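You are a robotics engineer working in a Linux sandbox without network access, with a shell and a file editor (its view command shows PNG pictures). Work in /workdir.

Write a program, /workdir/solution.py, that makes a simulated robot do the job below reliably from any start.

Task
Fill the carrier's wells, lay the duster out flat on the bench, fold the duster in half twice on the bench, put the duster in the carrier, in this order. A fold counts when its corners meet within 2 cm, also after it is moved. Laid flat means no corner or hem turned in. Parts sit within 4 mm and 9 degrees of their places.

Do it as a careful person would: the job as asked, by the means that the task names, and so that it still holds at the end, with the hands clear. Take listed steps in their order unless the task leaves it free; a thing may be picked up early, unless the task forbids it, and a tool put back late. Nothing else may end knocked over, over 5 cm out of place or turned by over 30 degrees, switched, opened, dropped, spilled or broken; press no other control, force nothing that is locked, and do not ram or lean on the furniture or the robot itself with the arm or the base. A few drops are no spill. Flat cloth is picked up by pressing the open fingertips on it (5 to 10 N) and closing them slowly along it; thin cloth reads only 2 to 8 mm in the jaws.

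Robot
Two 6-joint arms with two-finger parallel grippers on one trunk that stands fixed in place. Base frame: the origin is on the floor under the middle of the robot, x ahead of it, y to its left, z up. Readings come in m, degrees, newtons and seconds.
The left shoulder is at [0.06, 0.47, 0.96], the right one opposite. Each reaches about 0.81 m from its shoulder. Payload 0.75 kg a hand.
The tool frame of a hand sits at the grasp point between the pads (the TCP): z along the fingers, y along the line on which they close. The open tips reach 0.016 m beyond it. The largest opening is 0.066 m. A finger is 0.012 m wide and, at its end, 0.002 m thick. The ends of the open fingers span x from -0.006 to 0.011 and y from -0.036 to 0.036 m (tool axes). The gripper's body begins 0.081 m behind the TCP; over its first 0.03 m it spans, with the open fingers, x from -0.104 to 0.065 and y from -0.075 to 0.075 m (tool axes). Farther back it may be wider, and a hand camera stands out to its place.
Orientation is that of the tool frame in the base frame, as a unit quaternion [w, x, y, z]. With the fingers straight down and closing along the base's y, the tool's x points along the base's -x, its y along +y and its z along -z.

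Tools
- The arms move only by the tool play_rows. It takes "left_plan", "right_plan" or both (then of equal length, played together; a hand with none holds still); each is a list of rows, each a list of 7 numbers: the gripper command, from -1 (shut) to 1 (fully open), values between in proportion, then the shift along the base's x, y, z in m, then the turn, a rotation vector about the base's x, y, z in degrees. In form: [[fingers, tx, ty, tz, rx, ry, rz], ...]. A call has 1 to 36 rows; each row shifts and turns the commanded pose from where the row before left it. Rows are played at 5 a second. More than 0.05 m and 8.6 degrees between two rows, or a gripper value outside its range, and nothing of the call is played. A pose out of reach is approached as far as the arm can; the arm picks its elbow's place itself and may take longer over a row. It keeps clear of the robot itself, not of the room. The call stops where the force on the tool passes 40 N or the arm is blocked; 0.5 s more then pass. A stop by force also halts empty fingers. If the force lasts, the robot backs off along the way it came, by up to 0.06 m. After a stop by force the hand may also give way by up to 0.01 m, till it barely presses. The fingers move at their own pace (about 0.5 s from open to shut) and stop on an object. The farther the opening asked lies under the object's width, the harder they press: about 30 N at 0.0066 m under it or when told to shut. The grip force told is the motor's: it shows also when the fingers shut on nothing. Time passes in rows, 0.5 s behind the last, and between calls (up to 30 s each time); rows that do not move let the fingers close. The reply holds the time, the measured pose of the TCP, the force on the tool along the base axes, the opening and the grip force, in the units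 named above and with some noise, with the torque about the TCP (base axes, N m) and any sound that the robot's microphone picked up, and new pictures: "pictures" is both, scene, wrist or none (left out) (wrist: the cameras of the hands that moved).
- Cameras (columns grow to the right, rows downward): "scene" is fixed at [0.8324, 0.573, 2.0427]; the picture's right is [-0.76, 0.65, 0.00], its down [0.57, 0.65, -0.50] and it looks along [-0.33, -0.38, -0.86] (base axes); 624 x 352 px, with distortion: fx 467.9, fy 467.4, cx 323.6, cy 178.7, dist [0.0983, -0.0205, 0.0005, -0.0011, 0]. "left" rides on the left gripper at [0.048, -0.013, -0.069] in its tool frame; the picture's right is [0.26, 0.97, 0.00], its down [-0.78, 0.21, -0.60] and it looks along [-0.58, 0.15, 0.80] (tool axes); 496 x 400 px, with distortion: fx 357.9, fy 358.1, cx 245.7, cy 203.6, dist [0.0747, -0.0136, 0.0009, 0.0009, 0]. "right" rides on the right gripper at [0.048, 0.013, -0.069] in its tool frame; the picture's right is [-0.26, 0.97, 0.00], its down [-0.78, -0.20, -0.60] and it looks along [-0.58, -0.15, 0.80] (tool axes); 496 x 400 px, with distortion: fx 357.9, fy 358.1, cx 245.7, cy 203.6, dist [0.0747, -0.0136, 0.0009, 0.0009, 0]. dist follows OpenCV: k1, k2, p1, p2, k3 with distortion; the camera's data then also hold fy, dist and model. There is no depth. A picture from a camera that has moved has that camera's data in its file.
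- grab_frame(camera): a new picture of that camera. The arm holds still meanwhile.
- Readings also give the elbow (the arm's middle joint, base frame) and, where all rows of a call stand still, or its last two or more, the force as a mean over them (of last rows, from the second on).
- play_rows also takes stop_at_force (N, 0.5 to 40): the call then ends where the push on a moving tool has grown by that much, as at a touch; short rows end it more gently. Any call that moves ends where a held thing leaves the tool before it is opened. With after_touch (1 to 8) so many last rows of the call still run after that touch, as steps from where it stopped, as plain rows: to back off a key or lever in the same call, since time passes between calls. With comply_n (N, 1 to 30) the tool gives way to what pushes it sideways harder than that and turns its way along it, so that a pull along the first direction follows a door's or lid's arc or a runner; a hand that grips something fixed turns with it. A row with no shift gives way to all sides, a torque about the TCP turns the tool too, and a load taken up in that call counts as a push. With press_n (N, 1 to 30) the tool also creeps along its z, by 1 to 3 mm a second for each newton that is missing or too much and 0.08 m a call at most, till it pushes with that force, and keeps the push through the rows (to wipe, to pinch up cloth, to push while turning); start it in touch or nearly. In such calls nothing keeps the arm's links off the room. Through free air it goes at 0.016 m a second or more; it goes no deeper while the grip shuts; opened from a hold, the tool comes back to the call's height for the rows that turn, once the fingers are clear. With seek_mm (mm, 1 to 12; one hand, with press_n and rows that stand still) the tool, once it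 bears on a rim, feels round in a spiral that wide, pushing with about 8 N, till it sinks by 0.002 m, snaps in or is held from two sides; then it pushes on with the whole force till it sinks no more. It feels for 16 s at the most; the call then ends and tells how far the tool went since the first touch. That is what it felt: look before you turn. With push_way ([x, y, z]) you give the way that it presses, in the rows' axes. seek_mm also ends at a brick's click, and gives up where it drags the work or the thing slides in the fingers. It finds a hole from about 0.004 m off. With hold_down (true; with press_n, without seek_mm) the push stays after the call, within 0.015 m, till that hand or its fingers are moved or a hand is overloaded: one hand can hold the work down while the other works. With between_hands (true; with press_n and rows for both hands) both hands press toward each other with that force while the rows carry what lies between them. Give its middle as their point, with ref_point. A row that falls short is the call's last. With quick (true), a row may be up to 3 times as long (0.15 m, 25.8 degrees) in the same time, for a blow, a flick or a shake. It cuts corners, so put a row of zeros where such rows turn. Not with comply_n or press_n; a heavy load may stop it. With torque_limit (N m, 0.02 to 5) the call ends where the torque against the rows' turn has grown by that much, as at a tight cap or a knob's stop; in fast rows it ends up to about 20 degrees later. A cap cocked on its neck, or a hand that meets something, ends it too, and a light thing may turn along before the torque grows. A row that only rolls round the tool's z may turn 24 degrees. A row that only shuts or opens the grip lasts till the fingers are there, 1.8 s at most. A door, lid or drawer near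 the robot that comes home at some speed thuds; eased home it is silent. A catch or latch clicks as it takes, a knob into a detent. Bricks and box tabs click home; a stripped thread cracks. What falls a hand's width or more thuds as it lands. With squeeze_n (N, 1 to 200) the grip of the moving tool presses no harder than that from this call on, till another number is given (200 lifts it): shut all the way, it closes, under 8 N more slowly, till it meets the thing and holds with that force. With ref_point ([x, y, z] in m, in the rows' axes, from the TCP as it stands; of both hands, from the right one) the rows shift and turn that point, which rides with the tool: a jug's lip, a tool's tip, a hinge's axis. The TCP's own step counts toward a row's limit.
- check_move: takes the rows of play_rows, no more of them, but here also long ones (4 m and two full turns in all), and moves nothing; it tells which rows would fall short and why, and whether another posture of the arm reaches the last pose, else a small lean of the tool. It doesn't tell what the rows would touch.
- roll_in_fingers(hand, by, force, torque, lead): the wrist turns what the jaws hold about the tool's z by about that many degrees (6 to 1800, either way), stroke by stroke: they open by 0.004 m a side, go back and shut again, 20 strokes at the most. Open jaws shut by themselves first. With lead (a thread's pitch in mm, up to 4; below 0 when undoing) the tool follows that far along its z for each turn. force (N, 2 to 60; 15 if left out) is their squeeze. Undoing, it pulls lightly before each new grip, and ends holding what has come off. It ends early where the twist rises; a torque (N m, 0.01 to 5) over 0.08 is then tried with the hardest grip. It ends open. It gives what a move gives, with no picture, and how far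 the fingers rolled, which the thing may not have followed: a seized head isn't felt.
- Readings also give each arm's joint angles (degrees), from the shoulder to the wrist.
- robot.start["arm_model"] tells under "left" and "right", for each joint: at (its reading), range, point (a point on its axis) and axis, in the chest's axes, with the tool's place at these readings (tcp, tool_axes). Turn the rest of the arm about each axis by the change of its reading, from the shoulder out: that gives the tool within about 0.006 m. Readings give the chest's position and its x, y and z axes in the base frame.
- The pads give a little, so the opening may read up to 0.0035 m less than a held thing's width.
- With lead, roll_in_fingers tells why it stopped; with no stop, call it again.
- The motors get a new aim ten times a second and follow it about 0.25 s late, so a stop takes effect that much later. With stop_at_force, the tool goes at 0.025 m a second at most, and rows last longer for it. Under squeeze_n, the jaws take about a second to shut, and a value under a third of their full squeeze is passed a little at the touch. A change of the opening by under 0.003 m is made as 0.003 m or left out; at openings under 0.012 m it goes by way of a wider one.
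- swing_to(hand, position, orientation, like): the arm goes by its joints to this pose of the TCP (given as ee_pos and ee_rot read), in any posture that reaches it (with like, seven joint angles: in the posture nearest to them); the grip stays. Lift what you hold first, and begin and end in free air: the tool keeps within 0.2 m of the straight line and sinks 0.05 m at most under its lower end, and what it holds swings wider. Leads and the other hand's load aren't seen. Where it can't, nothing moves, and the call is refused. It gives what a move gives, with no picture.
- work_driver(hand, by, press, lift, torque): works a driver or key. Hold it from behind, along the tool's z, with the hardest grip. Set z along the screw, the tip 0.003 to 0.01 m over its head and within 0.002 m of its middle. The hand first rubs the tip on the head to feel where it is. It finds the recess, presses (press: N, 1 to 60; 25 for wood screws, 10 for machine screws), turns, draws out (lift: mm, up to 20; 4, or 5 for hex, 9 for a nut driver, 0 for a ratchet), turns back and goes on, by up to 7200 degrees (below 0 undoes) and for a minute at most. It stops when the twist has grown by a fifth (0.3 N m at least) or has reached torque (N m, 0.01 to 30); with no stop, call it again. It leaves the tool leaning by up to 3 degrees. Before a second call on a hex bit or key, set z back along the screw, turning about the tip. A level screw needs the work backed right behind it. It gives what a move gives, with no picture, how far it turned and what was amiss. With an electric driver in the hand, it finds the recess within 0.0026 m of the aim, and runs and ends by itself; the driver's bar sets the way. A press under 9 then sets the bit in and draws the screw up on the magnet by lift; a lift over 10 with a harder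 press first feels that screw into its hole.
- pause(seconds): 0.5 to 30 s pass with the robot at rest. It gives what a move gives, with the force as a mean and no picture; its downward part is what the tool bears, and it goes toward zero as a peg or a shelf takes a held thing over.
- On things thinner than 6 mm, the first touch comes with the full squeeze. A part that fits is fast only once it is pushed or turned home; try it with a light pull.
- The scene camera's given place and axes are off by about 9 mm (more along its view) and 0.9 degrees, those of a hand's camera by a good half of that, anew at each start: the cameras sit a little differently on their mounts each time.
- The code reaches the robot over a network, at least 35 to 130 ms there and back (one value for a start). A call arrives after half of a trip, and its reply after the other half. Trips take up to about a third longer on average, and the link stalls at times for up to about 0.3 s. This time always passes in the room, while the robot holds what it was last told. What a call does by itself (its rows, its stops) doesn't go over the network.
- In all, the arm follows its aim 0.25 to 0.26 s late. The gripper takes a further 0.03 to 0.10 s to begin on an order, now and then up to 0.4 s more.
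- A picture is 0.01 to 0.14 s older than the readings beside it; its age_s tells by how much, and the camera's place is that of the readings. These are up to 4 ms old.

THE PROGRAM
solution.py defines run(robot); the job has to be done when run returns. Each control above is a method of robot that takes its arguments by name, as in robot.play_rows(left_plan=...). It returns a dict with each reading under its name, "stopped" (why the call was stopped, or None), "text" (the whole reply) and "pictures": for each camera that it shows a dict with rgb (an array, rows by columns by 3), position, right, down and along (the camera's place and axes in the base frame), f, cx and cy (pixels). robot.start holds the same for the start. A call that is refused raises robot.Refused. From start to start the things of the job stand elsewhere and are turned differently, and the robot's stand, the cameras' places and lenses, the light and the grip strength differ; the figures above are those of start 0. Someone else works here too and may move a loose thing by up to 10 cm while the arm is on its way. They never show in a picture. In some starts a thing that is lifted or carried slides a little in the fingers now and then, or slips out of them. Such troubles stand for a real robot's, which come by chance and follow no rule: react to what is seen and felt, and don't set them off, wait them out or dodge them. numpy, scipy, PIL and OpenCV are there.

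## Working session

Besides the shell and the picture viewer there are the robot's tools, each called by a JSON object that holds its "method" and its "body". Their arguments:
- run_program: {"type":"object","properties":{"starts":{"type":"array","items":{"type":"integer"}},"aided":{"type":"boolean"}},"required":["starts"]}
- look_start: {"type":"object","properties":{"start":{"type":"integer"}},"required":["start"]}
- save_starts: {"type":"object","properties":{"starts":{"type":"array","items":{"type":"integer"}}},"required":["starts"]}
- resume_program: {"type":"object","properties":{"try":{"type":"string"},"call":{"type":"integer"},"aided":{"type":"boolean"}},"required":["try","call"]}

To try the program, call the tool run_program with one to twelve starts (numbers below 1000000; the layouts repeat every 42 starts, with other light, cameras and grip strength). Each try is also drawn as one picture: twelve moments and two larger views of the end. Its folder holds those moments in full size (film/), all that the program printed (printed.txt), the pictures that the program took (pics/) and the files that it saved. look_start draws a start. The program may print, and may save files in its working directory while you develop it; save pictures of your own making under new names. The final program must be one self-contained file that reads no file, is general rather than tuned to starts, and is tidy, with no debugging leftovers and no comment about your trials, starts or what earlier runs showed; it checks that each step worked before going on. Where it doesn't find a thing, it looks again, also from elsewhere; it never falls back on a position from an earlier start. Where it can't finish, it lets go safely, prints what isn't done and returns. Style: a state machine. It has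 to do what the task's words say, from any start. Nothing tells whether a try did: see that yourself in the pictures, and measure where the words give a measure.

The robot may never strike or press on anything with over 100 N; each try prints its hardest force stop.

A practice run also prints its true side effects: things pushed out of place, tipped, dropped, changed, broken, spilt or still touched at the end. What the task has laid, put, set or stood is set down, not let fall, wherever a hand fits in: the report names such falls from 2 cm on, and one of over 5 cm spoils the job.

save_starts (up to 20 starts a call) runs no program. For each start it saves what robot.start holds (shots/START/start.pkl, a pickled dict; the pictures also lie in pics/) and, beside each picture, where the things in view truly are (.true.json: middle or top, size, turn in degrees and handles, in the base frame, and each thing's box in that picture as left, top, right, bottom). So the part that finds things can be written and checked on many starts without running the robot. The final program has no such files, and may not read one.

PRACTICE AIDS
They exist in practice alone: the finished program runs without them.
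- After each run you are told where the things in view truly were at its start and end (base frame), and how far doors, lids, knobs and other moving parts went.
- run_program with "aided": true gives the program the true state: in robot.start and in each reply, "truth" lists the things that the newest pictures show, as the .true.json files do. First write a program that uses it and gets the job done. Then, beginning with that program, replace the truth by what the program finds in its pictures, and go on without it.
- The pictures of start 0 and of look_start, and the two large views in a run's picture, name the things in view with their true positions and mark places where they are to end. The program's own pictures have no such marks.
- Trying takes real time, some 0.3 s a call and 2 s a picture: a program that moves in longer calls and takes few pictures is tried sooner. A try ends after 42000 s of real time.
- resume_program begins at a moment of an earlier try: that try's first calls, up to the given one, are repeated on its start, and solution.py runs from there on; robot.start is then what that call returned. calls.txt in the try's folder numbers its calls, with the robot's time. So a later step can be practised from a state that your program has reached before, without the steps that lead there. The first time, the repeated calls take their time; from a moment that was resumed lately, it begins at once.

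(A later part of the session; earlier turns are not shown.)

View /workdir/dev/v.png

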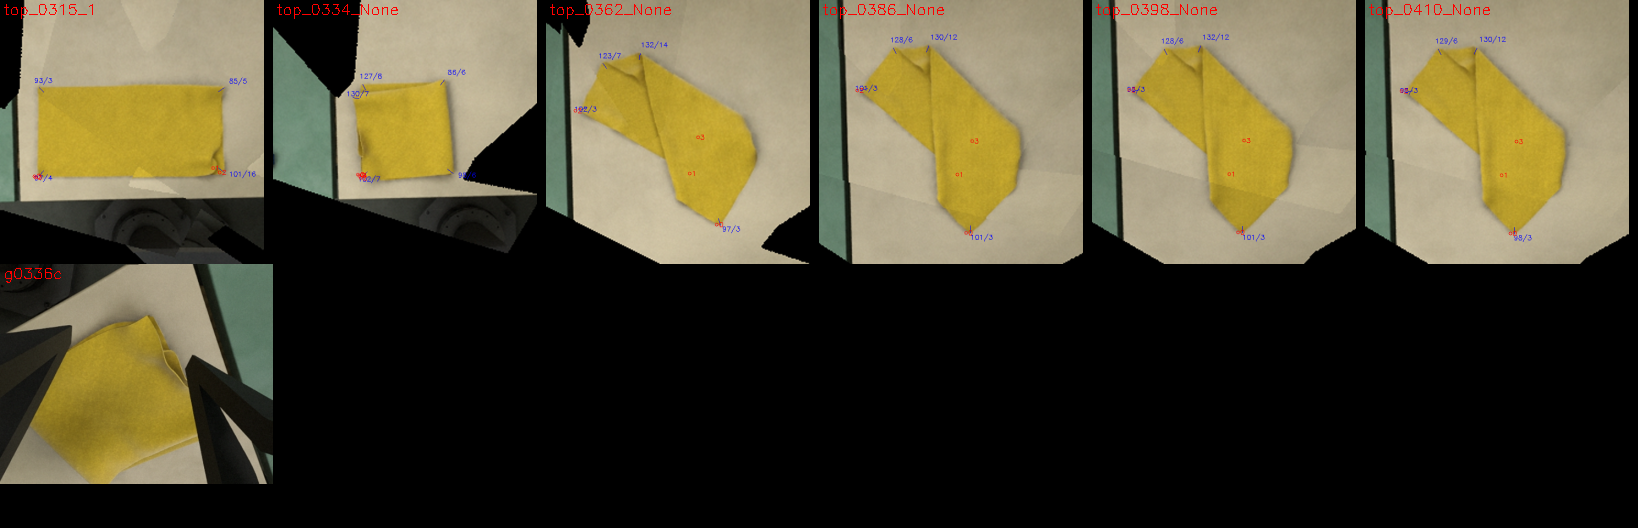

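```bash
cd /workdir/dev; wc -l a_core.py b_sight.py c_parts.py d_setup.py e_cloth.py g_job.py devjob.py; head -c 29000 e_cloth.py
```

```text
   671 a_core.py
   229 b_sight.py
   300 c_parts.py
    76 d_setup.py
   808 e_cloth.py
   241 g_job.py
    76 devjob.py
  2401 total
from c_parts import *


# ---------------------------------------------------------------- seeing the duster

SIDE = 0.335        # of the square duster


def yellowness(view):
    """Above zero where the picture shows the duster's colour."""
    red, green, blue = np.moveaxis(blur(view.rgb, 0.7), -1, 0)
    hue = np.minimum(green - 0.62 * red, 1.08 * red - green) / (green + 12)
    strength = (green - blue) / (green + 20)
    pale = view.clear & (strength < 0.27) & (hue > 0) & (green > 90)
    bench = np.percentile(strength[pale], 70) if pale.sum() > 500 else 0.17
    return np.minimum(strength - bench - 0.13, 2 * hue)


def straight(points):
    """The line on the bench (a x + b y + c = 0) that fits these points."""
    dx, dy, x, y = cv2.fitLine(np.float32(points[:, :2] * 1000), cv2.DIST_HUBER, 3, 1e-2, 1e-3).ravel()
    return np.array([-dy, dx, (dy * x - dx * y) / 1000])


def crossing(first, second):
    x, y, w = np.cross(first, second)
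    return np.array([x / (w or 1e-9), y / (w or 1e-9), BENCH])


Tip = collections.namedtuple("Tip", "point inward angle index")


class Outline:
    """The duster from straight above, pieced together from views."""

    def __init__(self, middle, half, step=0.002, height=BENCH + 0.003):
        self.grid, self.height = Grid(middle[:2] - half, middle[:2] + half, step), height
        self.colour = np.full(self.grid.shape, -0.2, np.float32)
        self.creases = np.zeros(self.grid.shape, np.float32)
        self.known = np.zeros(self.grid.shape, bool)
        self.mask = self.known.copy()
        self.field = np.full(self.grid.shape, -1.0)
        self.rim = np.zeros((0, 3))

    def add(self, view):
        colour, seen = self.grid.unwarp(view, yellowness(view), self.height)
        shade = self.grid.unwarp(view, np.log(blur(view.rgb[..., 0], 1.5) + 10), self.height)[0]
        fresh = seen & ~self.known
        self.colour[fresh], self.known = colour[fresh], self.known | seen
        self.creases[fresh] = np.hypot(*np.gradient(shade, self.grid.step))[fresh]
        patches, count = ndimage.label(ndimage.binary_opening(self.colour > 0))
        if count:
            disc = cv2.getStructuringElement(cv2.MORPH_ELLIPSE, (int(0.018 / self.grid.step) | 1,) * 2)
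            largest = np.uint8(patches == np.bincount(patches.ravel())[1:].argmax() + 1)
            self.mask = ndimage.binary_fill_holes(cv2.morphologyEx(largest, cv2.MORPH_CLOSE, disc))
            self.field = ndimage.distance_transform_edt(self.mask) - ndimage.distance_transform_edt(~self.mask)
            contour = max(cv2.findContours(np.uint8(self.mask), cv2.RETR_EXTERNAL, cv2.CHAIN_APPROX_NONE)[0], key=len)
            self.rim = np.c_[self.grid.place(contour[:, 0, ::-1]), np.full(len(contour), BENCH)]
        return self

    @property
    def area(self):
        return self.mask.sum() * self.grid.step ** 2

    @property
    def middle(self):
        return at_height(self.grid.place(np.argwhere(self.mask).mean(0)), BENCH)

    def read(self, raster, points):
        return sample(raster, self.grid.cells(np.atleast_2d(points))[..., ::-1])

    def depth(self, points):
        """How far inside the outline these points lie."""
        return self.read(self.field, points) * self.grid.step

    def unseen(self):
        """The middle of the longest stretch where the duster runs out of the views, or None."""
        edges, count = ndimage.label(self.mask & ndimage.binary_dilation(~self.known, iterations=2), np.ones((3, 3)))
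        if not count:
            return None
        cells = np.argwhere(edges == np.bincount(edges.ravel())[1:].argmax() + 1)
        return at_height(self.grid.place(cells.mean(0)), BENCH)

    def tips(self, reach=0.03):
        """The corners of the outline."""
        if len(self.rim) * self.grid.step < 4 * reach:
            return []
        along = np.r_[0, np.cumsum(length(np.diff(self.rim, axis=0, append=self.rim[:1])))]

        def at(distances):
            return np.stack([np.interp(distances, along[:-1], c, period=along[-1]) for c in self.rim.T], -1)
        back, ahead = unit(at(along[:-1] - reach) - self.rim), unit(at(along[:-1] + reach) - self.rim)
        angles = np.degrees(np.arccos(np.clip((back * ahead).sum(1), -1, 1)))
        inward = unit(back + ahead)
        window = int(1.5 * reach / self.grid.step) | 1
        hidden = self.read(np.float32(ndimage.binary_dilation(~self.known, iterations=2, border_value=1)), self.rim)
        hidden = ndimage.maximum_filter1d(hidden, window, mode="wrap") > 0
        angles[hidden | (self.depth(self.rim + inward * reach / 3) < 0)] = 180
        angles += np.linspace(0, 1e-3, len(angles))     # breaks ties
        sharpest = ndimage.minimum_filter1d(angles, window, mode="wrap")
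        return [Tip(self.rim[i], inward[i], angles[i], i) for i in np.flatnonzero((angles == sharpest) & (angles < 135))]

    def sharpened(self, tip):
        """The tip where its two flanks meet, if they are straight enough for that."""
        for first, last in ((0.014, 0.07), (0.007, 0.04)):
            offsets = np.arange(first / self.grid.step, last / self.grid.step).astype(int)
            flanks = [self.rim[(tip.index + side * offsets) % len(self.rim)] for side in (1, -1)]
            lines = [straight(flank) for flank in flanks]
            point, bent = crossing(*lines), max((flank[:, :2] @ line[:2]).std() for flank, line in zip(flanks, lines))
            if length(point - tip.point) < 0.85 * first and bent < 0.0012:
                back, ahead = (unit(flank.mean(0) - point) for flank in flanks)
                return Tip(point, unit(back + ahead), np.degrees(np.arccos(back @ ahead)), tip.index)
        return tip

    def roughness(self, tip):
        """How creased the cloth looks behind a tip."""
        points = np.array([tip.point + distance * way(bearing(tip.inward) + angle)
                           for distance in np.arange(0.012, 0.06, 0.003) for angle in range(-40, 41, 5)])
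        points = points[self.depth(points) > 0.007]
        return self.read(self.creases, points).mean() if len(points) else np.inf

    def bulge(self, first, second):
        """How far the outline between two tips strays from the straight line."""
        rim = np.roll(self.rim, -first.index, 0) - first.point
        offsets, split = abs(rim @ np.cross(UP, unit(second.point - first.point))), second.index - first.index
        return min(offsets[:split].max(), offsets[split:].max())

    def offset(self, point, inward, half=0.008):
        """How far inward of a point the duster begins, along a short stretch of its edge; NaN if that is not seen."""
        offsets, found = np.arange(-0.05, 0.05, 0.0005), []
        for aside in np.arange(-half, half, 0.002):
            line = point + aside * np.cross(UP, inward) + offsets[:, None] * inward
            entry = (self.depth(line) > 0).argmax()
            if entry >= 6 and self.read(np.float32(self.known), line[entry - 6]) > 0.99:
                found.append(offsets[entry])
        return np.median(found) if len(found) > 2 else np.nan

    def corners(self):
        """Where the four sides, taken as straight, meet: near right, far right, far left, near left."""
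        corners = np.c_[cv2.boxPoints(cv2.minAreaRect(np.float32(self.rim[:, :2]))), np.full(4, BENCH)]
        corners = corners[np.argsort([bearing(corner - corners.mean(0)) for corner in corners])]
        corners = np.roll(corners, -np.argmax(unit(np.roll(corners, -1, 0) - corners)[:, 0]), 0)
        lines = []
        for first, second in zip(corners, np.roll(corners, -1, 0)):
            inward = np.cross(UP, unit(second - first))
            fan = np.linspace(first, second, 30)[4:-4, None] + np.arange(-0.005, 0.1, 0.0005)[:, None] * inward
            lines.append(straight(fan[np.arange(len(fan)), (self.depth(fan) > 0).argmax(1)]))
        return np.array([crossing(lines[i - 1], lines[i]) for i in range(4)])

    def folds(self, allowance=0.0):
        """0, 1 or 2 where this is the outline of the duster flat, or neatly folded so often; else None."""
        if self.area < SIDE ** 2 / 5:
            return None
        corners = self.corners()
        sides = length(corners - np.roll(corners, -1, 0))
        strays = self.depth(np.linspace(corners, np.roll(corners, -1, 0), 40)[2:-2])
        print('   SHAPE area %.4f sides' % self.area, (sides * 1e3).round(), 'corners', (self.depth(corners) * 1e3).round(), 'strays', (strays.min(0) * 1e3).round(), (strays.max(0) * 1e3).round(), 'at', corners[0, :2])  # DEV
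        if self.depth(corners).min() < -0.012 - allowance or abs(strays).max() > 0.011 + allowance:
            return None
        for folds, shares, most in ((0, (1, 1), 0.012), (1, (0.5, 1), 0.009), (2, (0.5, 0.5), 0.009)):
            excess = sides - SIDE * np.tile(shares, 2)
            if excess.min() > -0.014 - allowance / 2 and excess.max() < most + allowance / 2:
                return folds
        return None


def overhead(arm, point, distance, yaw=0.0):
    """A pose that shows a point from as steeply above as the arm can reach."""
    toward, best = arm.toward(point), None
    for spot, lean in itertools.product((-0.15, -0.3), range(-25, 45, 5)):
        tool = arm.aiming(hand(toward + yaw, lean, toward), point, distance, (0.0, spot))
        steepness = unit(apply(tool, arm.mount[:3, 3]) - point)[2] + 0.1 * spot
        if (best is None or steepness > best[0]) and tool[2, 3] > BENCH + 0.09 and arm.stretch(tool) < 0.95 \
                and arm.reaches(tool):
            best = steepness, tool
    return viewpoint(arm, point, distance) if best is None else best[1]


def survey(rig, expected):
    """Look until the whole outline of the duster has been seen. Returns None if it is not there."""
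    arm, outline, aim = rig.left if expected[1] > -0.08 else rig.right, Outline(expected, 0.55), expected
    park(rig, rig.other(arm))
    for sway in (0, 0, 0, 15, -15, 0):
        rig.move({arm: [clear_of_bench(arm), overhead(arm, aim, 0.46, sway)]}, speed=0.3, grips={arm: 1})
        outline.add(rig.look(arm))
        if outline.area < 0.002:
            return None
        edge = outline.unseen()
        if edge is None:
            break
        aim = edge + 0.04 * unit(edge - outline.middle)
    return outline


def close_look(rig, arm, point):
    """The outline round a point, from just above it."""
    rig.move({arm: [clear_of_bench(arm), overhead(arm, point, 0.24)]}, speed=0.25, grips={arm: 1})
    return Outline(point, 0.09, 0.001).add(rig.look(arm))


def find_duster(rig, carrier, expected):
    """The duster's outline: looked for where it is expected, then from the scene camera, then along the bench."""
    outline = None if expected is None else survey(rig, expected)
    if outline is None:
        park(rig, *rig.arms)
        rough = Outline(carrier[:3, 3], 0.9, 0.004).add(rig.look_scene())
        spots = [rough.middle] if rough.area > 0.005 else []
        for spot in spots + list(apply(carrier, [(0.05, 0.4, 0), (0.05, 0.1, 0), (0.3, 0.4, 0), (0.05, 0.65, 0)])):
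            outline = outline or survey(rig, spot)
    if outline is None:
        raise Setback("the duster is not found")
    return outline


# ---------------------------------------------------------------- taking hold of the duster

DOWN = [0, 0, -1]
GAPE = 0.036        # the opening for letting go
LIP = 0.008         # between a hem and the fingertip that stands on the bench beside it
MARGIN = 0.008      # between a corner's hold and the hem that it carries
HELD = 0.0008       # least opening of fingers that hold cloth
TIGHT = 0.0055      # above this opening the fingers are stuck on a fold, and the layers within it are loose

# A way to pinch: the opening, how closely the hand follows the inner finger, and by how many degrees it tilts onto
# the outer finger at first and at last.
Pinch = collections.namedtuple("Pinch", "opening follow tilt rock")
ONE_PLY, TWO_PLY = Pinch(0.036, 0.7, 3.2, 3.2), Pinch(0.056, 1.0, 3.2, 3.2)
CREASE = [Pinch(opening, 1.0, 0.3 / opening, 18.0) for opening in (0.06, 0.034, 0.066, 0.055, 0.03, 0.046, 0.063, 0.036)]

# Where a hold was taken, the bearings (from the hand's yaw) of the hem that it carries and of the way out of the
# cloth, and how much of that hem's length it takes up.
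Hold = collections.namedtuple("Hold", "tool hem outward inset", defaults=(0.0, 90.0, 0.034))


def edge_hold(tool, inward):
    return Hold(tool, outward=bearing(-inward) - bearing(tool[:3, 1]) + 90)


def yaw_of(arm):
    """The hand's yaw, were it stood upright."""
    axis = np.cross(arm.tool[:3, 2], -UP)
    return bearing(turn(unit(axis) * np.arccos(-arm.tool[2, 2])) @ arm.tool[:3, 1]) - 90


def easiest(arm, tools, suits=lambda tool: True, easy=0.93):
    """The first pose well within reach, else the least stretched one within reach at all, else None."""
    for tool in sorted(tools, key=lambda tool: max(arm.stretch(tool), easy)):
        if arm.stretch(tool) < 0.965 and suits(tool) and arm.reaches(tool):
            return tool
    return None


def has_room(tool, opening, solids):
    """Whether a hand with its fingertips near the bench keeps clear of the robot's stand and of the solids."""
    points = apply(tool, hand_points(opening))
    points[:, 2] = np.maximum(points[:, 2], BENCH + 0.005)
    return min(tool[0, 3], backed(tool, 0.12)[0, 3]) > 0.245 and clearance(points, solids) > 0.003


def aloft(arm, point, rotation, easy=0.93):
    """A pose with the fingertips at a point, leaning out of a rotation as far as the reach needs, or None."""
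    most = 43 + 400 * np.clip(point[2] - BENCH - 0.02, 0, 0.1)
    tools = [holding(tilted(rotation, way(arm.toward(point)), lean), point) for lean in (*np.arange(0, most, 2.5), -10, -20, -30)]
    return easiest(arm, tools, lambda tool: tool[2, 2] < -np.cos(np.radians(most)), easy)


def tilted(rotation, toward, degrees):
    """The rotation with the fingertips pointing that much farther along a level direction."""
    return turn(np.cross(toward, UP) * np.radians(degrees)) @ rotation


def raised(arm, height):
    tool = aloft(arm, arm.tip + UP * height, arm.tool[:3, :3])
    return backed(arm.tool, height) if tool is None else tool


def clear_of_bench(arm, height=0.12):
    if arm.tip[2] > BENCH + height:
        return arm.tool
    tool = aloft(arm, at_height(arm.tip, BENCH + height), hand(yaw_of(arm)))
    return backed(arm.tool, height) if tool is None else tool


def hand_solid(tool, margin):
    """The gripper's body as an obstacle for the other hand."""
    return tool @ pose(position=(-0.02, 0, -0.25)), np.array([0.085, 0.075, 0.11]), margin


def over_hem(arm, point, inward, solids, style, freedom=20):
    """A pose with one fingertip on the cloth and the other on the bench beside the hem, or None."""
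    toward, tools = arm.toward(point), []
    for change, lean in itertools.product(sorted(range(-freedom, freedom + 1, 10), key=abs), (*range(0, 46, 5), -15)):
        closing = way(bearing(inward) + change)
        rotation = tilted(hand(toward + wrap(bearing(closing) + 90 - toward, 180), lean), closing, style.tilt)
        tools.append(holding(rotation, point + (style.opening / 2 - LIP) * closing))
    return easiest(arm, tools, lambda tool: has_room(tool, style.opening, solids)
                   and arm.reaches(pinching(tool, inward, style, 0.01)))


def pinching(tool, inward, style, width):
    """The pose of a hand that began its pinch at this one, when its fingers have come to that width."""
    side = np.sign(tool[:3, 1] @ inward)
    closing, inner = side * unit(at_height(tool[:3, 1], 0)), TIP + (0, side * width / 2, 0)
    rotation = tilted(tool[:3, :3], closing, min(style.tilt * style.opening / width, style.rock) - style.tilt)
    return holding(rotation, apply(tool, inner) + style.follow * (style.opening - width) / 2 * closing, inner)


def over_corner(arm, tip, other, solids):
    """A pose for pinching a tip, its way into the cloth, and the way of the hem that runs toward another point.

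    The fingers close along that hem if the arm can reach so, else across it."""
    side = np.sign(np.cross(tip.inward, other - tip.point)[2]) or 1.0
    along = way(bearing(tip.inward) + side * min(tip.angle, 100) / 2)
    across = side * np.cross(along, UP)
    tool = over_hem(arm, tip.point + MARGIN * across, along, solids, ONE_PLY)
    if tool is not None:
        return tool, along, along
    return over_hem(arm, tip.point + 0.018 * along, across, solids, ONE_PLY, 30), across, along


def lane(carrier, *least):
    """A frame for the work between the carrier and the bench's left end; the duster's near right corner is to lie at its origin."""
    frame = holding(spin(min(bearing(carrier[:3, 0]), 0.0)), apply(carrier, (0.215, 0.228, 0)), np.array([SIDE, 0, 0]))
    least = np.minimum(least, (np.inf, apply(carrier, (-0.1, 0.345, 0))[1]))
    return shifted(frame, frame[:3, :2] @ np.maximum(least - frame[:2, 3], 0))


class ClothHands:
    """What the hands can do with the duster. Each step raises a Setback where it fails."""

    def __init__(self, rig):
        self.rig, self.left, self.right = rig, rig.left, rig.right
        self.holds = {}
        self.carrier, self.solids = None, []

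    def press_on(self, arm, tool, opening, force):
        """Bring the fingertips down to a pose and press them on what lies there."""
        if tool is None:
            raise Setback("a place on the duster is out of reach")
        rig = self.rig
        rig.move({arm: [shifted(tool, UP * 0.08), shifted(tool, UP * 0.045)]}, grips={arm: order(opening)}, squeeze_n=200)
        rig.move({arm: shifted(tool, UP * 0.025)}, speed=0.08)
        rig.move({arm: shifted(tool, UP * 0.009)}, speed=0.06)
        if length(gap(arm.tool, shifted(tool, UP * 0.009))[3:]) > 0.012:
            raise Setback("the hand did not get to the duster")
        rig.play({arm: [None] * 6}, press_n=force, push_way=DOWN)

    def slide(self, arm, tools, opening):
        """Press on the duster at the first pose and slide it, with all its layers, to the last."""
        if any(tool is None for tool in tools):
            raise Setback("a place is out of reach")
        self.press_on(arm, tools[0], opening, 3)
        if tools[1:]:
            lows = [apply(tool, hand_points(opening))[:, 2].min() for tool in (arm.tool, *tools[1:])]
            self.rig.move({arm: [shifted(tool, UP * (lows[0] - low)) for tool, low in zip(tools[1:], lows[1:])]},
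                          speed=0.05, press_n=3, push_way=DOWN)
            note(self.rig, 'SLID', arm, tools[-1])  # DEV
        self.rig.move({arm: raised(arm, 0.05)}, speed=0.1)

    def gather(self, arm, tool, inward, style):
        """Press the fingertips on the cloth and close them slowly along it."""
        rig = self.rig
        self.press_on(arm, tool, style.opening, 7)
        widths = np.r_[np.arange(style.opening, 0.006, -0.005), 0, 0]
        tools = [pinching(tool, inward, style, max(width, 0.004)) for width in widths]
        rows = [np.r_[order(width), step[3:], np.degrees(step[:3])].tolist()
                for width, step in zip(widths[1:], map(gap, tools, tools[1:]))]
        rig.take(rig.robot.play_rows(**{arm.side + "_plan": rows}, press_n=7, push_way=DOWN))
        arm.grip = -1.0
        if rig.reply["stopped"]:
            print('   GATHER', rig.reply["stopped"][60:200], arm.force, rig.other(arm).force)  # DEV
            rig.set_grip(arm, 0)
        note(rig, 'PINCH', arm)  # DEV

    def pinch(self, arm, tool, inward, style):
        """Gather the cloth and lift it; if none is caught, smooth it out again."""
        self.gather(arm, tool, inward, style)
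        self.rig.move({arm: shifted(arm.tool, UP * 0.025)}, speed=0.08)
        if arm.width >= HELD + 0.0003:
            return True
        note(self.rig, 'PINCH failed', arm)  # DEV
        self.rig.move({arm: shifted(tool, 0.012 * (UP + inward))}, speed=0.08)
        self.stroke({arm: -inward})
        return False

    def carry(self, goals, speed=0.2):
        """Take the hands that hold the duster through their poses (with no speed, one a row), and see that it came along."""
        if any(tool is None for tools in goals.values() for tool in tools):
            raise Setback("a place is out of reach")
        widths = {arm: arm.width for arm in goals}
        if speed is None:
            self.rig.play(goals, quick=True)
        else:
            self.rig.move(goals, speed)
        for arm, tools in goals.items():
            note(self.rig, 'carried', arm, tools[-1])  # DEV
            if arm.width < HELD <= widths[arm]:
                raise Setback("the duster slipped out of the fingers")
            if length(gap(arm.tool, tools[-1])[3:]) > 0.04:
                raise Setback("a hand that carries the duster was held up")

    def stroke(self, ways):
        """Open the fingers, stroke the hem outward with the inner ones and lift them off."""
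        self.rig.play({arm: [None] * 3 for arm in ways}, dict.fromkeys(ways, order(GAPE)))
        strokes = {}
        for arm, outward in ways.items():
            rotation = tilted(hand(yaw_of(arm)), outward, 8)
            tools = (aloft(arm, arm.tip + out * outward - UP * 0.003, rotation, 0.95) for out in np.linspace(0.012, 0.044, 9))
            tools = list(itertools.takewhile(lambda tool: tool is not None and has_room(tool, GAPE, self.solids), tools))
            strokes[arm] = [tools[0], tools[-1]] if tools else [arm.tool] * 2
        self.rig.move(strokes, speed=0.08)
        self.rig.move({arm: clear_of_bench(arm) for arm in ways})

    def release(self):
        self.stroke({arm: way(yaw_of(arm) + hold.outward) for arm, hold in self.holds.items()})
        self.holds.clear()

    def put_down(self):
        """Lay down what may still be held: where it was taken if that is near, else in the open."""
        holds = self.holds
        park(self.rig, *(arm for arm in self.rig.arms if arm not in holds))
        if all(arm.tip[2] < BENCH + 0.15 for arm in holds):
            tools = {arm: hold.tool if length(gap(arm.tool, hold.tool)[3:]) < 0.12 else arm.tool for arm, hold in holds.items()}
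            self.rig.move({arm: shifted(tool, UP * (0.012 - clearance(apply(tool, hand_points(GAPE)), self.solids)))
                           for arm, tool in tools.items()}, speed=0.1)
            self.release()
        elif len(holds) == 1:
            self.trail_out(*holds)
        else:
            self.lay_away(min(length(self.left.tip - self.right.tip), 0.3))

    # -------- one hand on a crumpled duster

    def dragging(self, tip, goal, inward):
        """Poses for dragging a tip to a goal with the left hand's fingertips, or None."""
        arm, turned = self.left, wrap(bearing(inward) - bearing(tip.inward))
        points = np.linspace(tip.point + 0.018 * tip.inward, goal + 0.018 * inward, 5)
        yaws = arm.toward(points[2]) + np.linspace(-0.5, 0.5, 5) * np.clip(turned, -100, 100)
        tools = [aloft(arm, point, hand(yaw)) for point, yaw in zip(points, yaws)]
        return tools if all(tool is not None and has_room(tool, 0, self.solids) for tool in tools) else None

    def fetch(self, outline):
        """Pinch the duster's top layer and lift it, so that it falls open, and trail it out. Returns where it was let go."""
        spots = outline.grid.points(BENCH)[::5, ::5][outline.mask[::5, ::5]]
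        depths = outline.depth(spots)
        spots = spots[depths > min(0.022, 0.8 * depths.max())]
        for arm, spot in itertools.product(self.rig.arms, spots[np.argsort(spots @ way(np.random.uniform(-45, 45)))]):
            tool = aloft(arm, spot, hand(arm.toward(spot)))
            if tool is not None and has_room(tool, OPENING, self.solids):
                break
        else:
            raise Setback("the duster is out of reach")
        park(self.rig, self.rig.other(arm))
        closing = unit(at_height(tool[:3, 1], 0))
        if not any(self.pinch(arm, tool, closing, Pinch(opening, 0, 0, 0)) for opening in (0.022, 0.035, OPENING)):
            raise Setback("the fingers got no hold of the duster")
        self.holds[arm] = Hold(arm.tool)
        self.carry({arm: [clear_of_bench(arm, 0.3)]})
        return self.trail_out(arm)

    def trail_out(self, arm):
        """Lay the duster that hangs from one hand down in a line, its lowest corner first. Returns where it was let go."""
        frame = lane(self.carrier, 0.275, -0.01)
        legs = (((0.06, 0.12, 0.5), (-0.05, 0.08, 0.5), (0.03, 0.1, 0.3), (0.22, 0.19, 0.1), (0.37, 0.26, 0.025))
                if arm is self.left else ((0.16, 0.12, 0.42), (0.14, 0.11, 0.2), (0.06, 0.04, 0.025)))
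        self.carry({arm: [aloft(arm, point, hand(arm.toward(point))) for point in apply(frame, legs)]})
        self.release()
        return apply(frame, legs[-1])

    # -------- both hands on a hem

    def take_corner(self, arm, tip, other, solids):
        """Look at a tip closely and pinch it by the hem that runs toward another point."""
        for _ in range(3):
            outline = close_look(self.rig, arm, tip.point + 0.02 * tip.inward)
            near = [seen for seen in outline.tips() if length(seen.point - tip.point) < 0.05]
            if not near:
                draw(self.rig, outline, 'lost')  # DEV
                raise Setback("the duster's corner is no longer where it was seen")
            tip = outline.sharpened(min(near, key=lambda seen: length(seen.point - tip.point) + seen.angle / 2000))
            tool, inward, along = over_corner(arm, tip, other, solids)
            draw(self.rig, outline, 'tip', [] if tool is None else apply(tool, [TIP + [0, s * GAPE / 2, 0] for s in (1, -1)]))  # DEV
            if self.pinch(arm, tool, inward, ONE_PLY):
                yaw = yaw_of(arm)
                self.holds[arm] = Hold(arm.tool, bearing(along) - yaw, bearing(-inward) - yaw, 0.024 + 0.004 * (inward @ along))
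                return
        raise Setback("the fingers got no hold of the duster")

    def take_hem(self, first, second):
        """The right hand takes one tip, then the left hand the other."""
        park(self.rig, self.left)
        self.take_corner(self.right, first, second.point, self.solids)
        self.take_corner(self.left, second, first.point, self.solids + [hand_solid(self.right.tool, 0.02)])
        self.carry({arm: [raised(arm, 0.07)] for arm in self.holds})

    @property
    def whole_hem(self):
        """The distance of hands that hold a whole hem between them."""
        return SIDE - sum(hold.inset for hold in self.holds.values())

    def hem_poses(self, frame, span, legs):
        """Poses of the hands that carry a hem along the frame. A leg is (x, height) or (x, height, lean, toward)."""
        goals, apart = {}, np.clip(400 * (0.26 - span), 0, 35)      # on a short hem the hands lean away from each other
        for arm, y, side in ((self.right, 0.0, 1), (self.left, span, -1)):
            ahead, goals[arm] = bearing(frame[:3, 0]), []
            for x, z, lean, toward in ((*leg, apart, 90)[:4] for leg in legs):
                rotation = hand(ahead + side * 90 - self.holds[arm].hem, lean, ahead + side * toward)
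                goals[arm].append(aloft(arm, apply(frame, (x, y + self.holds[self.right].inset, z)), rotation))
        return goals

    def carry_hem(self, frame, span, legs, speed=0.2):
        self.carry(self.hem_poses(frame, span, legs), speed)

    def put_hem(self, frame, span):
        """Set the held hem down along the frame's y axis, drawn straight, so that its corners fall outward."""
        self.carry_hem(frame, span, [(MARGIN + 0.02, 0.04, 25, 90)], speed=0.1)
        self.carry_hem(shifted(frame, -0.006 * frame[:3, 1]), span + 0.012, [(MARGIN, 0.014, 25, 90)], speed=0.06)
        self.release()

    def hang_up(self):
        """Lift the hem and draw the hands apart, to its length or until it is taut. Returns their distance."""
        left, right, pulls = self.left, self.right, []
        span = min(length(left.tip - right.tip) - 0.003, self.whole_hem)
        self.carry_hem(lane(self.carrier, 0.275, -0.01), span, [(0.07, 0.38)])
        away = unit(at_height(left.tip - right.tip, 0))
        while span < self.whole_hem - 0.01 and len(pulls) < 20:
            before = length(left.tip - right.tip)
            self.carry({left: [shifted(left.tool, away * 0.012)]}, speed=0.08)
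            pulls.append((right.force - left.force) @ away / 2)
            span = length(left.tip - right.tip)
            if span - before < 0.006 or pulls[-1] - pulls[0] > 2.5:
                return span - 0.008
        return self.whole_hem

    def draw_over_edge(self, frame, span):
        """Lower the hanging duster before the bench and draw it over the edge, till its lower hem lies at the frame's origin."""
        before = apply(inverse(frame) @ self.carrier, [(-0.185, 0.25, 0), (-0.185, 0.55, 0)])[:, 0].min()
        self.carry_hem(frame, span, [(before, 0.38)])
        self.rig.take(self.rig.robot.
```

```bash
cd /workdir/dev; tail -c +29001 e_cloth.py | head -c 29500
```

```text
pause(seconds=1.0))
        self.carry_hem(frame, span, [(before, 0.3)])
        self.carry_hem(frame, span, [(-0.02, 0.28), (0.09, 0.23), (0.17, 0.175)], speed=0.15)
        self.carry_hem(frame, span, [(0.2, 0.16)], speed=0.06)

    def lay_away(self, span):
        """Lay the hanging duster out from the bench's edge on, and let go as far away as the right hand reaches."""
        frame = lane(self.carrier, 0.28, -0.01)
        self.draw_over_edge(frame, span)
        ends = itertools.product(np.arange(0.32, 0.15, -0.01), np.arange(0.015, 0.05, 0.01))
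        for reach, height in sorted(ends, key=lambda end: end[1] - 0.5 * end[0]):
            last = self.hem_poses(frame, span, [(reach, height)])[self.right][0]
            if last is not None and has_room(last, GAPE, self.solids):
                break
        print('   LAY span %.3f release at %.3f %.3f' % (span, reach, height))  # DEV
        self.carry_hem(frame, span, [(reach - 0.02, 0.09), (reach, height)], speed=0.15)
        self.release()

    def swing_out(self, span):
        """Swing the hanging duster out, so that its far hem lands beyond the hands' reach, and draw it straight."""
        frame = lane(self.carrier, 0.275, -0.01)
        for reach in np.arange(0.31, 0.15, -0.01):
            if self.hem_poses(frame, span, [(reach + 0.005, 0.365)])[self.right][0] is not None:
                break
        print('   SWING span %.3f reach %.3f' % (span, reach))  # DEV
        legs = [(reach - short, height) for short, height in
                ((0.27, 0.365), (0.18, 0.365), (0.09, 0.365), (0, 0.365), (0, 0.345), (0.025, 0.245), (0.07, 0.16), (0.09, 0.14))]
        self.carry_hem(frame, span, legs[:1])
        self.rig.take(self.rig.robot.pause(seconds=2.0))
        self.carry_hem(frame, span, legs[1:], speed=None)
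        self.carry_hem(frame, span, [(0.09, 0.085)], speed=0.12)
        self.put_hem(frame, span)

    # -------- folding

    def lower_corner(self, arm, expected, inward):
        """The corner that lies on the bench, seen from the hand above it; None while it is hidden."""
        view = self.rig.look(arm)
        outline, fingers = Outline(expected, 0.14, 0.001).add(view), view.on_level(view.pixels(arm.tip), BENCH)[0]
        tips = [outline.sharpened(tip) for tip in outline.tips(0.018) if tip.inward @ inward > 0.7 and length(tip.point - fingers) > 0.022]
        draw(self.rig, outline, 'hem', [expected]); print('   CORNER', arm.side, [((t.point - expected)[:2] * 1e3).round() for t in tips])  # DEV
        return min((tip.point for tip in tips), key=lambda point: point @ inward, default=None)

    def lower_hem(self, frame):
        """Carry the held hem back till both lower corners have been seen. Returns their frame, or None if they lie badly."""
        corners = dict.fromkeys((self.right, self.left))
        self.carry_hem(frame, self.whole_hem, [(0.15, 0.125, 20, 145)], speed=0.1)
        for leg in ((0.11, 0.095), (0.08, 0.075), (0.05, 0.06), (0.02, 0.055)):
            self.carry_hem(frame, self.whole_hem, [(*leg, 45, 145)], speed=0.1)
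            for arm, y, inward in ((self.right, 0, 45), (self.left, SIDE, -45)):
                if corners[arm] is None:
                    corners[arm] = self.lower_corner(arm, apply(frame, (0.02, y, 0)), frame[:3, :3] @ way(inward))
            right, left = corners.values()
            if right is not None and left is not None:
                found = holding(spin(bearing(left - right) - 90), (left + right) / 2, np.array([0.002, SIDE / 2 - 0.003, 0]))
                return found if abs(length(left - right) - SIDE + 0.005) < 0.015 and apply(inverse(frame), left)[1] < SIDE + 0.035 else None
        return None

    def fold_square(self):
        """Lay the held duster's lower half anew, and bring the held hem back onto the corners that are seen lying there."""
        frame = lane(self.carrier, 0.3, 0.03)
        for _ in range(3):
            self.draw_over_edge(frame, self.whole_hem)
            found = self.lower_hem(frame)
            if found is not None:
                return self.put_hem(found, self.whole_hem)
        self.swing_out(self.whole_hem)
        raise Setback("the duster's lower half does not lie straight")

    def edge_point(self, arm, corner, along, inward, distance):
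        """From close by: the point of the folded duster's edge that lies this far along it from a corner."""
        outline = close_look(self.rig, arm, corner + 0.04 * along + 0.015 * inward)
        point = corner + (distance + np.nan_to_num(outline.offset(corner + 0.03 * inward, along))) * along
        offset = outline.offset(point, inward)
        print('   EDGE %.4f %.4f' % ((point - corner) @ along - distance, offset))  # DEV
        if np.isnan(offset):
            raise Setback("the duster's edge is no longer where it was seen")
        return point + offset * inward

    def take_edge(self, arm, point, inward):
        """Pinch both layers at an edge of the folded duster, lift them and see that neither has stayed behind."""
        tool = over_hem(arm, point, inward, self.solids, TWO_PLY)
        if not self.pinch(arm, tool, inward, TWO_PLY):
            raise Setback("the fingers got no hold of the duster")
        self.holds[arm] = edge_hold(tool, inward)
        self.carry_edge(arm, point, inward, [(0.075, 0.068, 0)], speed=0.08)
        view = self.rig.look(arm)
        pixels = view.pixels([point + inset * inward + offset * np.cross(UP, inward)
                              for inset in (0.008, 0.012, 0.016) for offset in np.arange(-0.06, 0.06, 0.003)])
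        cloth = sample(yellowness(view), pixels[view.sees(pixels)]) > 0
        if cloth.sum() > 0.4 * len(cloth) + 2:
            raise Setback("the fingers did not get both layers")

    def carry_edge(self, arm, origin, inward, legs, speed=0.1):
        """Take a held edge along a line. A leg is (distance, height, lean of the fingertips along the line)."""
        hold = self.holds[arm]
        level = hand(bearing(-inward) - hold.outward, -np.degrees(np.arcsin(hold.tool[2, 0])))
        self.carry({arm: [aloft(arm, origin + distance * inward + UP * height, tilted(level, inward, lean))
                          for distance, height, lean in legs]}, speed)

    def strip_at_hand(self, corners):
        """Whether the left hand can stand upright on the right end of the once folded duster."""
        along = unit(corners[3] - corners[0])
        tools = (over_hem(self.left, corners[0] + 0.07 * np.cross(along, UP) + off * along, along, self.solids, TWO_PLY, 0)
                 for off in (-0.005, 0.005))
        return all(tool is not None and abs(tool[2, 0]) < 0.2 for tool in tools) and corners[:, 0].min() > 0.25

    def shift_strip(self, corners):
        """Slide the once folded duster to where it is folded again."""
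        frame, along = lane(self.carrier, 0.29, 0.03), unit(corners[3] - corners[0])
        middles = np.linspace(corners.mean(0), apply(frame, (SIDE / 4, SIDE / 2 + 0.025, 0)), 3)
        bearings = np.linspace(bearing(along), bearing(frame[:3, 1]), 3)
        lead = np.clip(2 * (middles[-1] - middles[0]) @ along, -0.05, 0.05)
        self.slide(self.left, [aloft(self.left, middle + lead * way(to), hand(to - 90)) for middle, to in zip(middles, bearings)], OPENING)

    def fold_strip(self, corners):
        """With the left hand, bring the strip's right end onto its left end."""
        arm, along = self.left, unit(corners[3] - corners[0])
        ahead = np.cross(along, UP)
        left = self.edge_point(arm, corners[3], ahead, -along, 0.066)
        right = self.edge_point(arm, corners[0], ahead, along, 0.07)
        self.take_edge(arm, right, along)
        legs = [(0.12 - length(left - right), 0.08, -30), (-0.16, 0.078, -45), (-0.1, 0.064, -35), (-0.072, 0.052, -30)]
        self.carry_edge(arm, left, along, legs)
        self.carry_edge(arm, left, along, [(-0.038, 0.018, -30)], speed=0.05)
        self.stroke({arm: along})
        self.holds.clear()

    # -------- putting the folded duster away

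    def shift_packet(self, arm, corners, goal):
        """Slide the folded duster, square to the carrier, till the middle of its crease lies at a goal."""
        inward, behind = np.cross(UP, unit(corners[1] - corners[0])), self.carrier[:3, 1]
        points = np.linspace(corners[:2].mean(0) + 0.035 * inward, goal + 0.035 * behind, 5)
        yaws = np.linspace(bearing(inward), bearing(behind), 5) - 180 * (arm is self.left)
        self.slide(arm, [easiest(arm, [holding(hand(yaw, lean), point) for lean in range(0, 46, 3)],
                                 lambda tool: has_room(tool, OPENING, self.solids)) for point, yaw in zip(points, yaws)], OPENING)

    def loading_place(self):
        """Where the right hand can take the crease beside the carrier, as near its middle line as may be."""
        behind = self.carrier[:3, 1]
        for nearer in np.arange(0, 0.1, 0.01):
            place = apply(self.carrier, (-nearer, 0.242, 0))
            place = place + behind * max(0.0, -0.06 - place[1])
            if over_hem(self.right, place + 0.011 * behind, behind, self.solids, CREASE[0]) is not None:
                break
        return place

    def crease_at_hand(self, corners):
        middle, inward = corners[:2].mean(0), np.cross(UP, unit(corners[1] - corners[0]))
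        return length(middle - self.loading_place()) < 0.02 and inward @ self.carrier[:3, 1] > 0.98 and all(
            over_hem(self.right, middle + off * inward, inward, self.solids, CREASE[0]) is not None for off in (-0.003, 0.003))

    def take_crease(self, point, inward):
        """While the left hand holds the layers down, the right hand pinches the crease, till it has it tightly."""
        rig, arm = self.rig, self.right
        tools = [over_hem(arm, point, inward, self.solids, style) for style in CREASE]
        pinches = [(tool, style) for tool, style in zip(tools, CREASE) if tool is not None]
        pin = easiest(self.left, [holding(hand(yaw, 45, yaw - 90), point + 0.102 * inward) for yaw in bearing(inward) - np.arange(82, 50, -5)])
        if not pinches or pin is None:
            raise Setback("the duster's crease is out of reach")
        rig.move({arm: shifted(pinches[0][0], 0.08 * UP - 0.03 * inward)})
        try:
            self.press_on(self.left, pin, 0, 5)
            for tool, style in pinches:
                self.gather(arm, tool, inward, style)
                if 3 * HELD < arm.width < TIGHT:
                    self.holds[arm] = edge_hold(tool, inward)
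                    return
                widths = np.linspace(0.012, style.opening, 5)
                rig.play({arm: [shifted(pinching(tool, inward, style, width), UP * 0.006) for width in widths]}, {arm: order(widths)})
            raise Setback("the fingers got no tight hold of the duster")
        finally:
            rig.move({self.left: [shifted(pin, UP * 0.03), shifted(pin, 0.12 * (UP + inward))]}, speed=0.1)

    def stow_packet(self, corners):
        """With the right hand, draw the folded duster by its crease low over the wall, and lay it in the compartment."""
        arm, along, behind = self.right, unit(corners[1] - corners[0]), self.carrier[:3, 1]
        inward, goal = np.cross(UP, along), apply(self.carrier, COMPARTMENT)
        park(self.rig, self.left)
        point = self.edge_point(arm, corners[0], along, inward, SIDE / 4)
        self.take_crease(point, inward)
        self.carry({arm: [shifted(arm.tool, UP * 0.025)]}, speed=0.08)
        self.carry_edge(arm, point, inward, [(0.05, 0.062, 15)], speed=0.08)
        stack(self.rig, 'taken')  # DEV
        legs = [(0.17, 0.062, 15), (0.11, 0.055, 20), (0.07, 0.03, 20), (0.03, 0.018, 15), (-0.04, 0.017, 3)]
        self.carry_edge(arm, goal, behind, legs, speed=0.07)
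        self.rig.set_grip(arm, GAPE)
        self.carry_edge(arm, goal, behind, [(-0.052, 0.022, -10), (-0.066, 0.04, -15), (-0.066, 0.12, -15)], speed=0.08)
        self.holds.clear()


class Opener:
    """Chooses, from each new outline, the next move that brings a crumpled or badly folded duster nearer to flat."""

    def __init__(self, hands):
        self.hands = hands
        self.begin()

    def begin(self, folded=False):
        self.marks = []     # places where a tip is less worth taking
        self.head = None        # where the hanging duster was let go: the tip farthest from there is a true corner
        self.best, self.fruitless = 0.0, 9 if folded else 0
        self.swings = 0     # in a row

    def doubts(self, outline, tips):
        """How unlike a true corner each tip is."""
        points = np.array([tip.point for tip in tips]).reshape(-1, 3)
        doubts = np.array([abs(tip.angle - 88) / (15 if tip.angle > 88 else 22) + min(outline.roughness(tip), 40) / 12 for tip in tips])
        for point, weight in self.marks:
            doubts += weight * (length(points - point) < 0.055)
        if self.head is not None and tips:
            doubts += 10 * (length(outline.rim - self.head).max() - length(points - self.head)) - 1.5
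        return doubts

    def choose(self, outline):
        """The cost of the tips most like the ends of one hem; these; and how to drag one of them into reach first."""
        hands = self.hands
        meeting = apply(hands.carrier, (0.02, 0.26, 0))     # a spot that both hands reach
        detour = 5 if outline.area > 0.7 * SIDE ** 2 else 1     # the cost of a drag, which spoils a duster that lies nearly open

        def taking(arm, tip, other, *more):
            return over_corner(arm, tip, other.point, hands.solids + list(more))[0]

        tips = [tip for tip in outline.tips() if apply(inverse(hands.carrier), tip.point)[0] > -0.142]
        pairs, best = [], (np.inf, None, None, None)
        for (first, one), (second, two) in itertools.permutations(zip(tips, self.doubts(outline, tips)), 2):
            across = second.point - first.point
            pairs.append((one + two + 40 * outline.bulge(first, second) + 0.5 * (1 - unit(across)[1])
                          + max(3 * (SIDE - length(across)), 40 * (length(across) - SIDE - 0.01)), first, second))
        for cost, first, second in sorted(pairs, key=lambda pair: pair[0]):
            if cost > best[0]:
                break
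            right = taking(hands.right, first, second)
            if right is not None and second.point[1] - first.point[1] > 0.08 \
                    and taking(hands.left, second, first, hand_solid(right, 0.035)) is not None:
                return cost, first, second, None
            drags = [(first, meeting)] if length(first.point - meeting) > 0.07 else []
            drags += [(second, first.point + 0.29 * way(70))] * (right is not None)
            for tip, goal in drags:
                tools = hands.dragging(tip, goal, unit(outline.middle - goal)) if cost + detour < best[0] else None
                if tools is not None:
                    best = cost + detour, first, second, tools
        return best

    def step(self, outline):
        hands = self.hands
        if self.best and outline.area > 1.15 * self.best:
            self.fruitless = 0
        self.best = max(self.best, outline.area)
        cost, first, second, drag = self.choose(outline) if self.fruitless < 5 else (np.inf, None, None, None)
        print('   CHOICE %.1f' % cost, first and (int(first.angle), int(second.angle), drag and drag[0][:2, 3]))  # DEV
        if cost > 11:
            self.begin()
            self.head = hands.fetch(outline)
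            return
        self.marks, self.head = self.marks + [(first.point, 0.7), (second.point, 0.7)], None
        self.fruitless += 1
        if drag is not None:
            hands.slide(hands.left, drag, 0)
            self.marks = [(apply(drag[-1], TIP), -1.5)]
            return
        self.fruitless += outline.area < 0.7 * SIDE ** 2
        hands.take_hem(first, second)
        span = hands.hang_up()
        near_hem = np.cross(first.inward + second.inward, second.point - first.point)[2] > 0
        swing = near_hem and self.swings < 2 and (cost < 3.5 or outline.area > 0.7 * SIDE ** 2) and span > hands.whole_hem - 0.02
        self.swings = self.swings + 1 if swing else 0
        (hands.swing_out if swing else hands.lay_away)(span)
        self.marks = [(at_height(arm.tip, BENCH), 1.5) for arm in hands.rig.arms]
```

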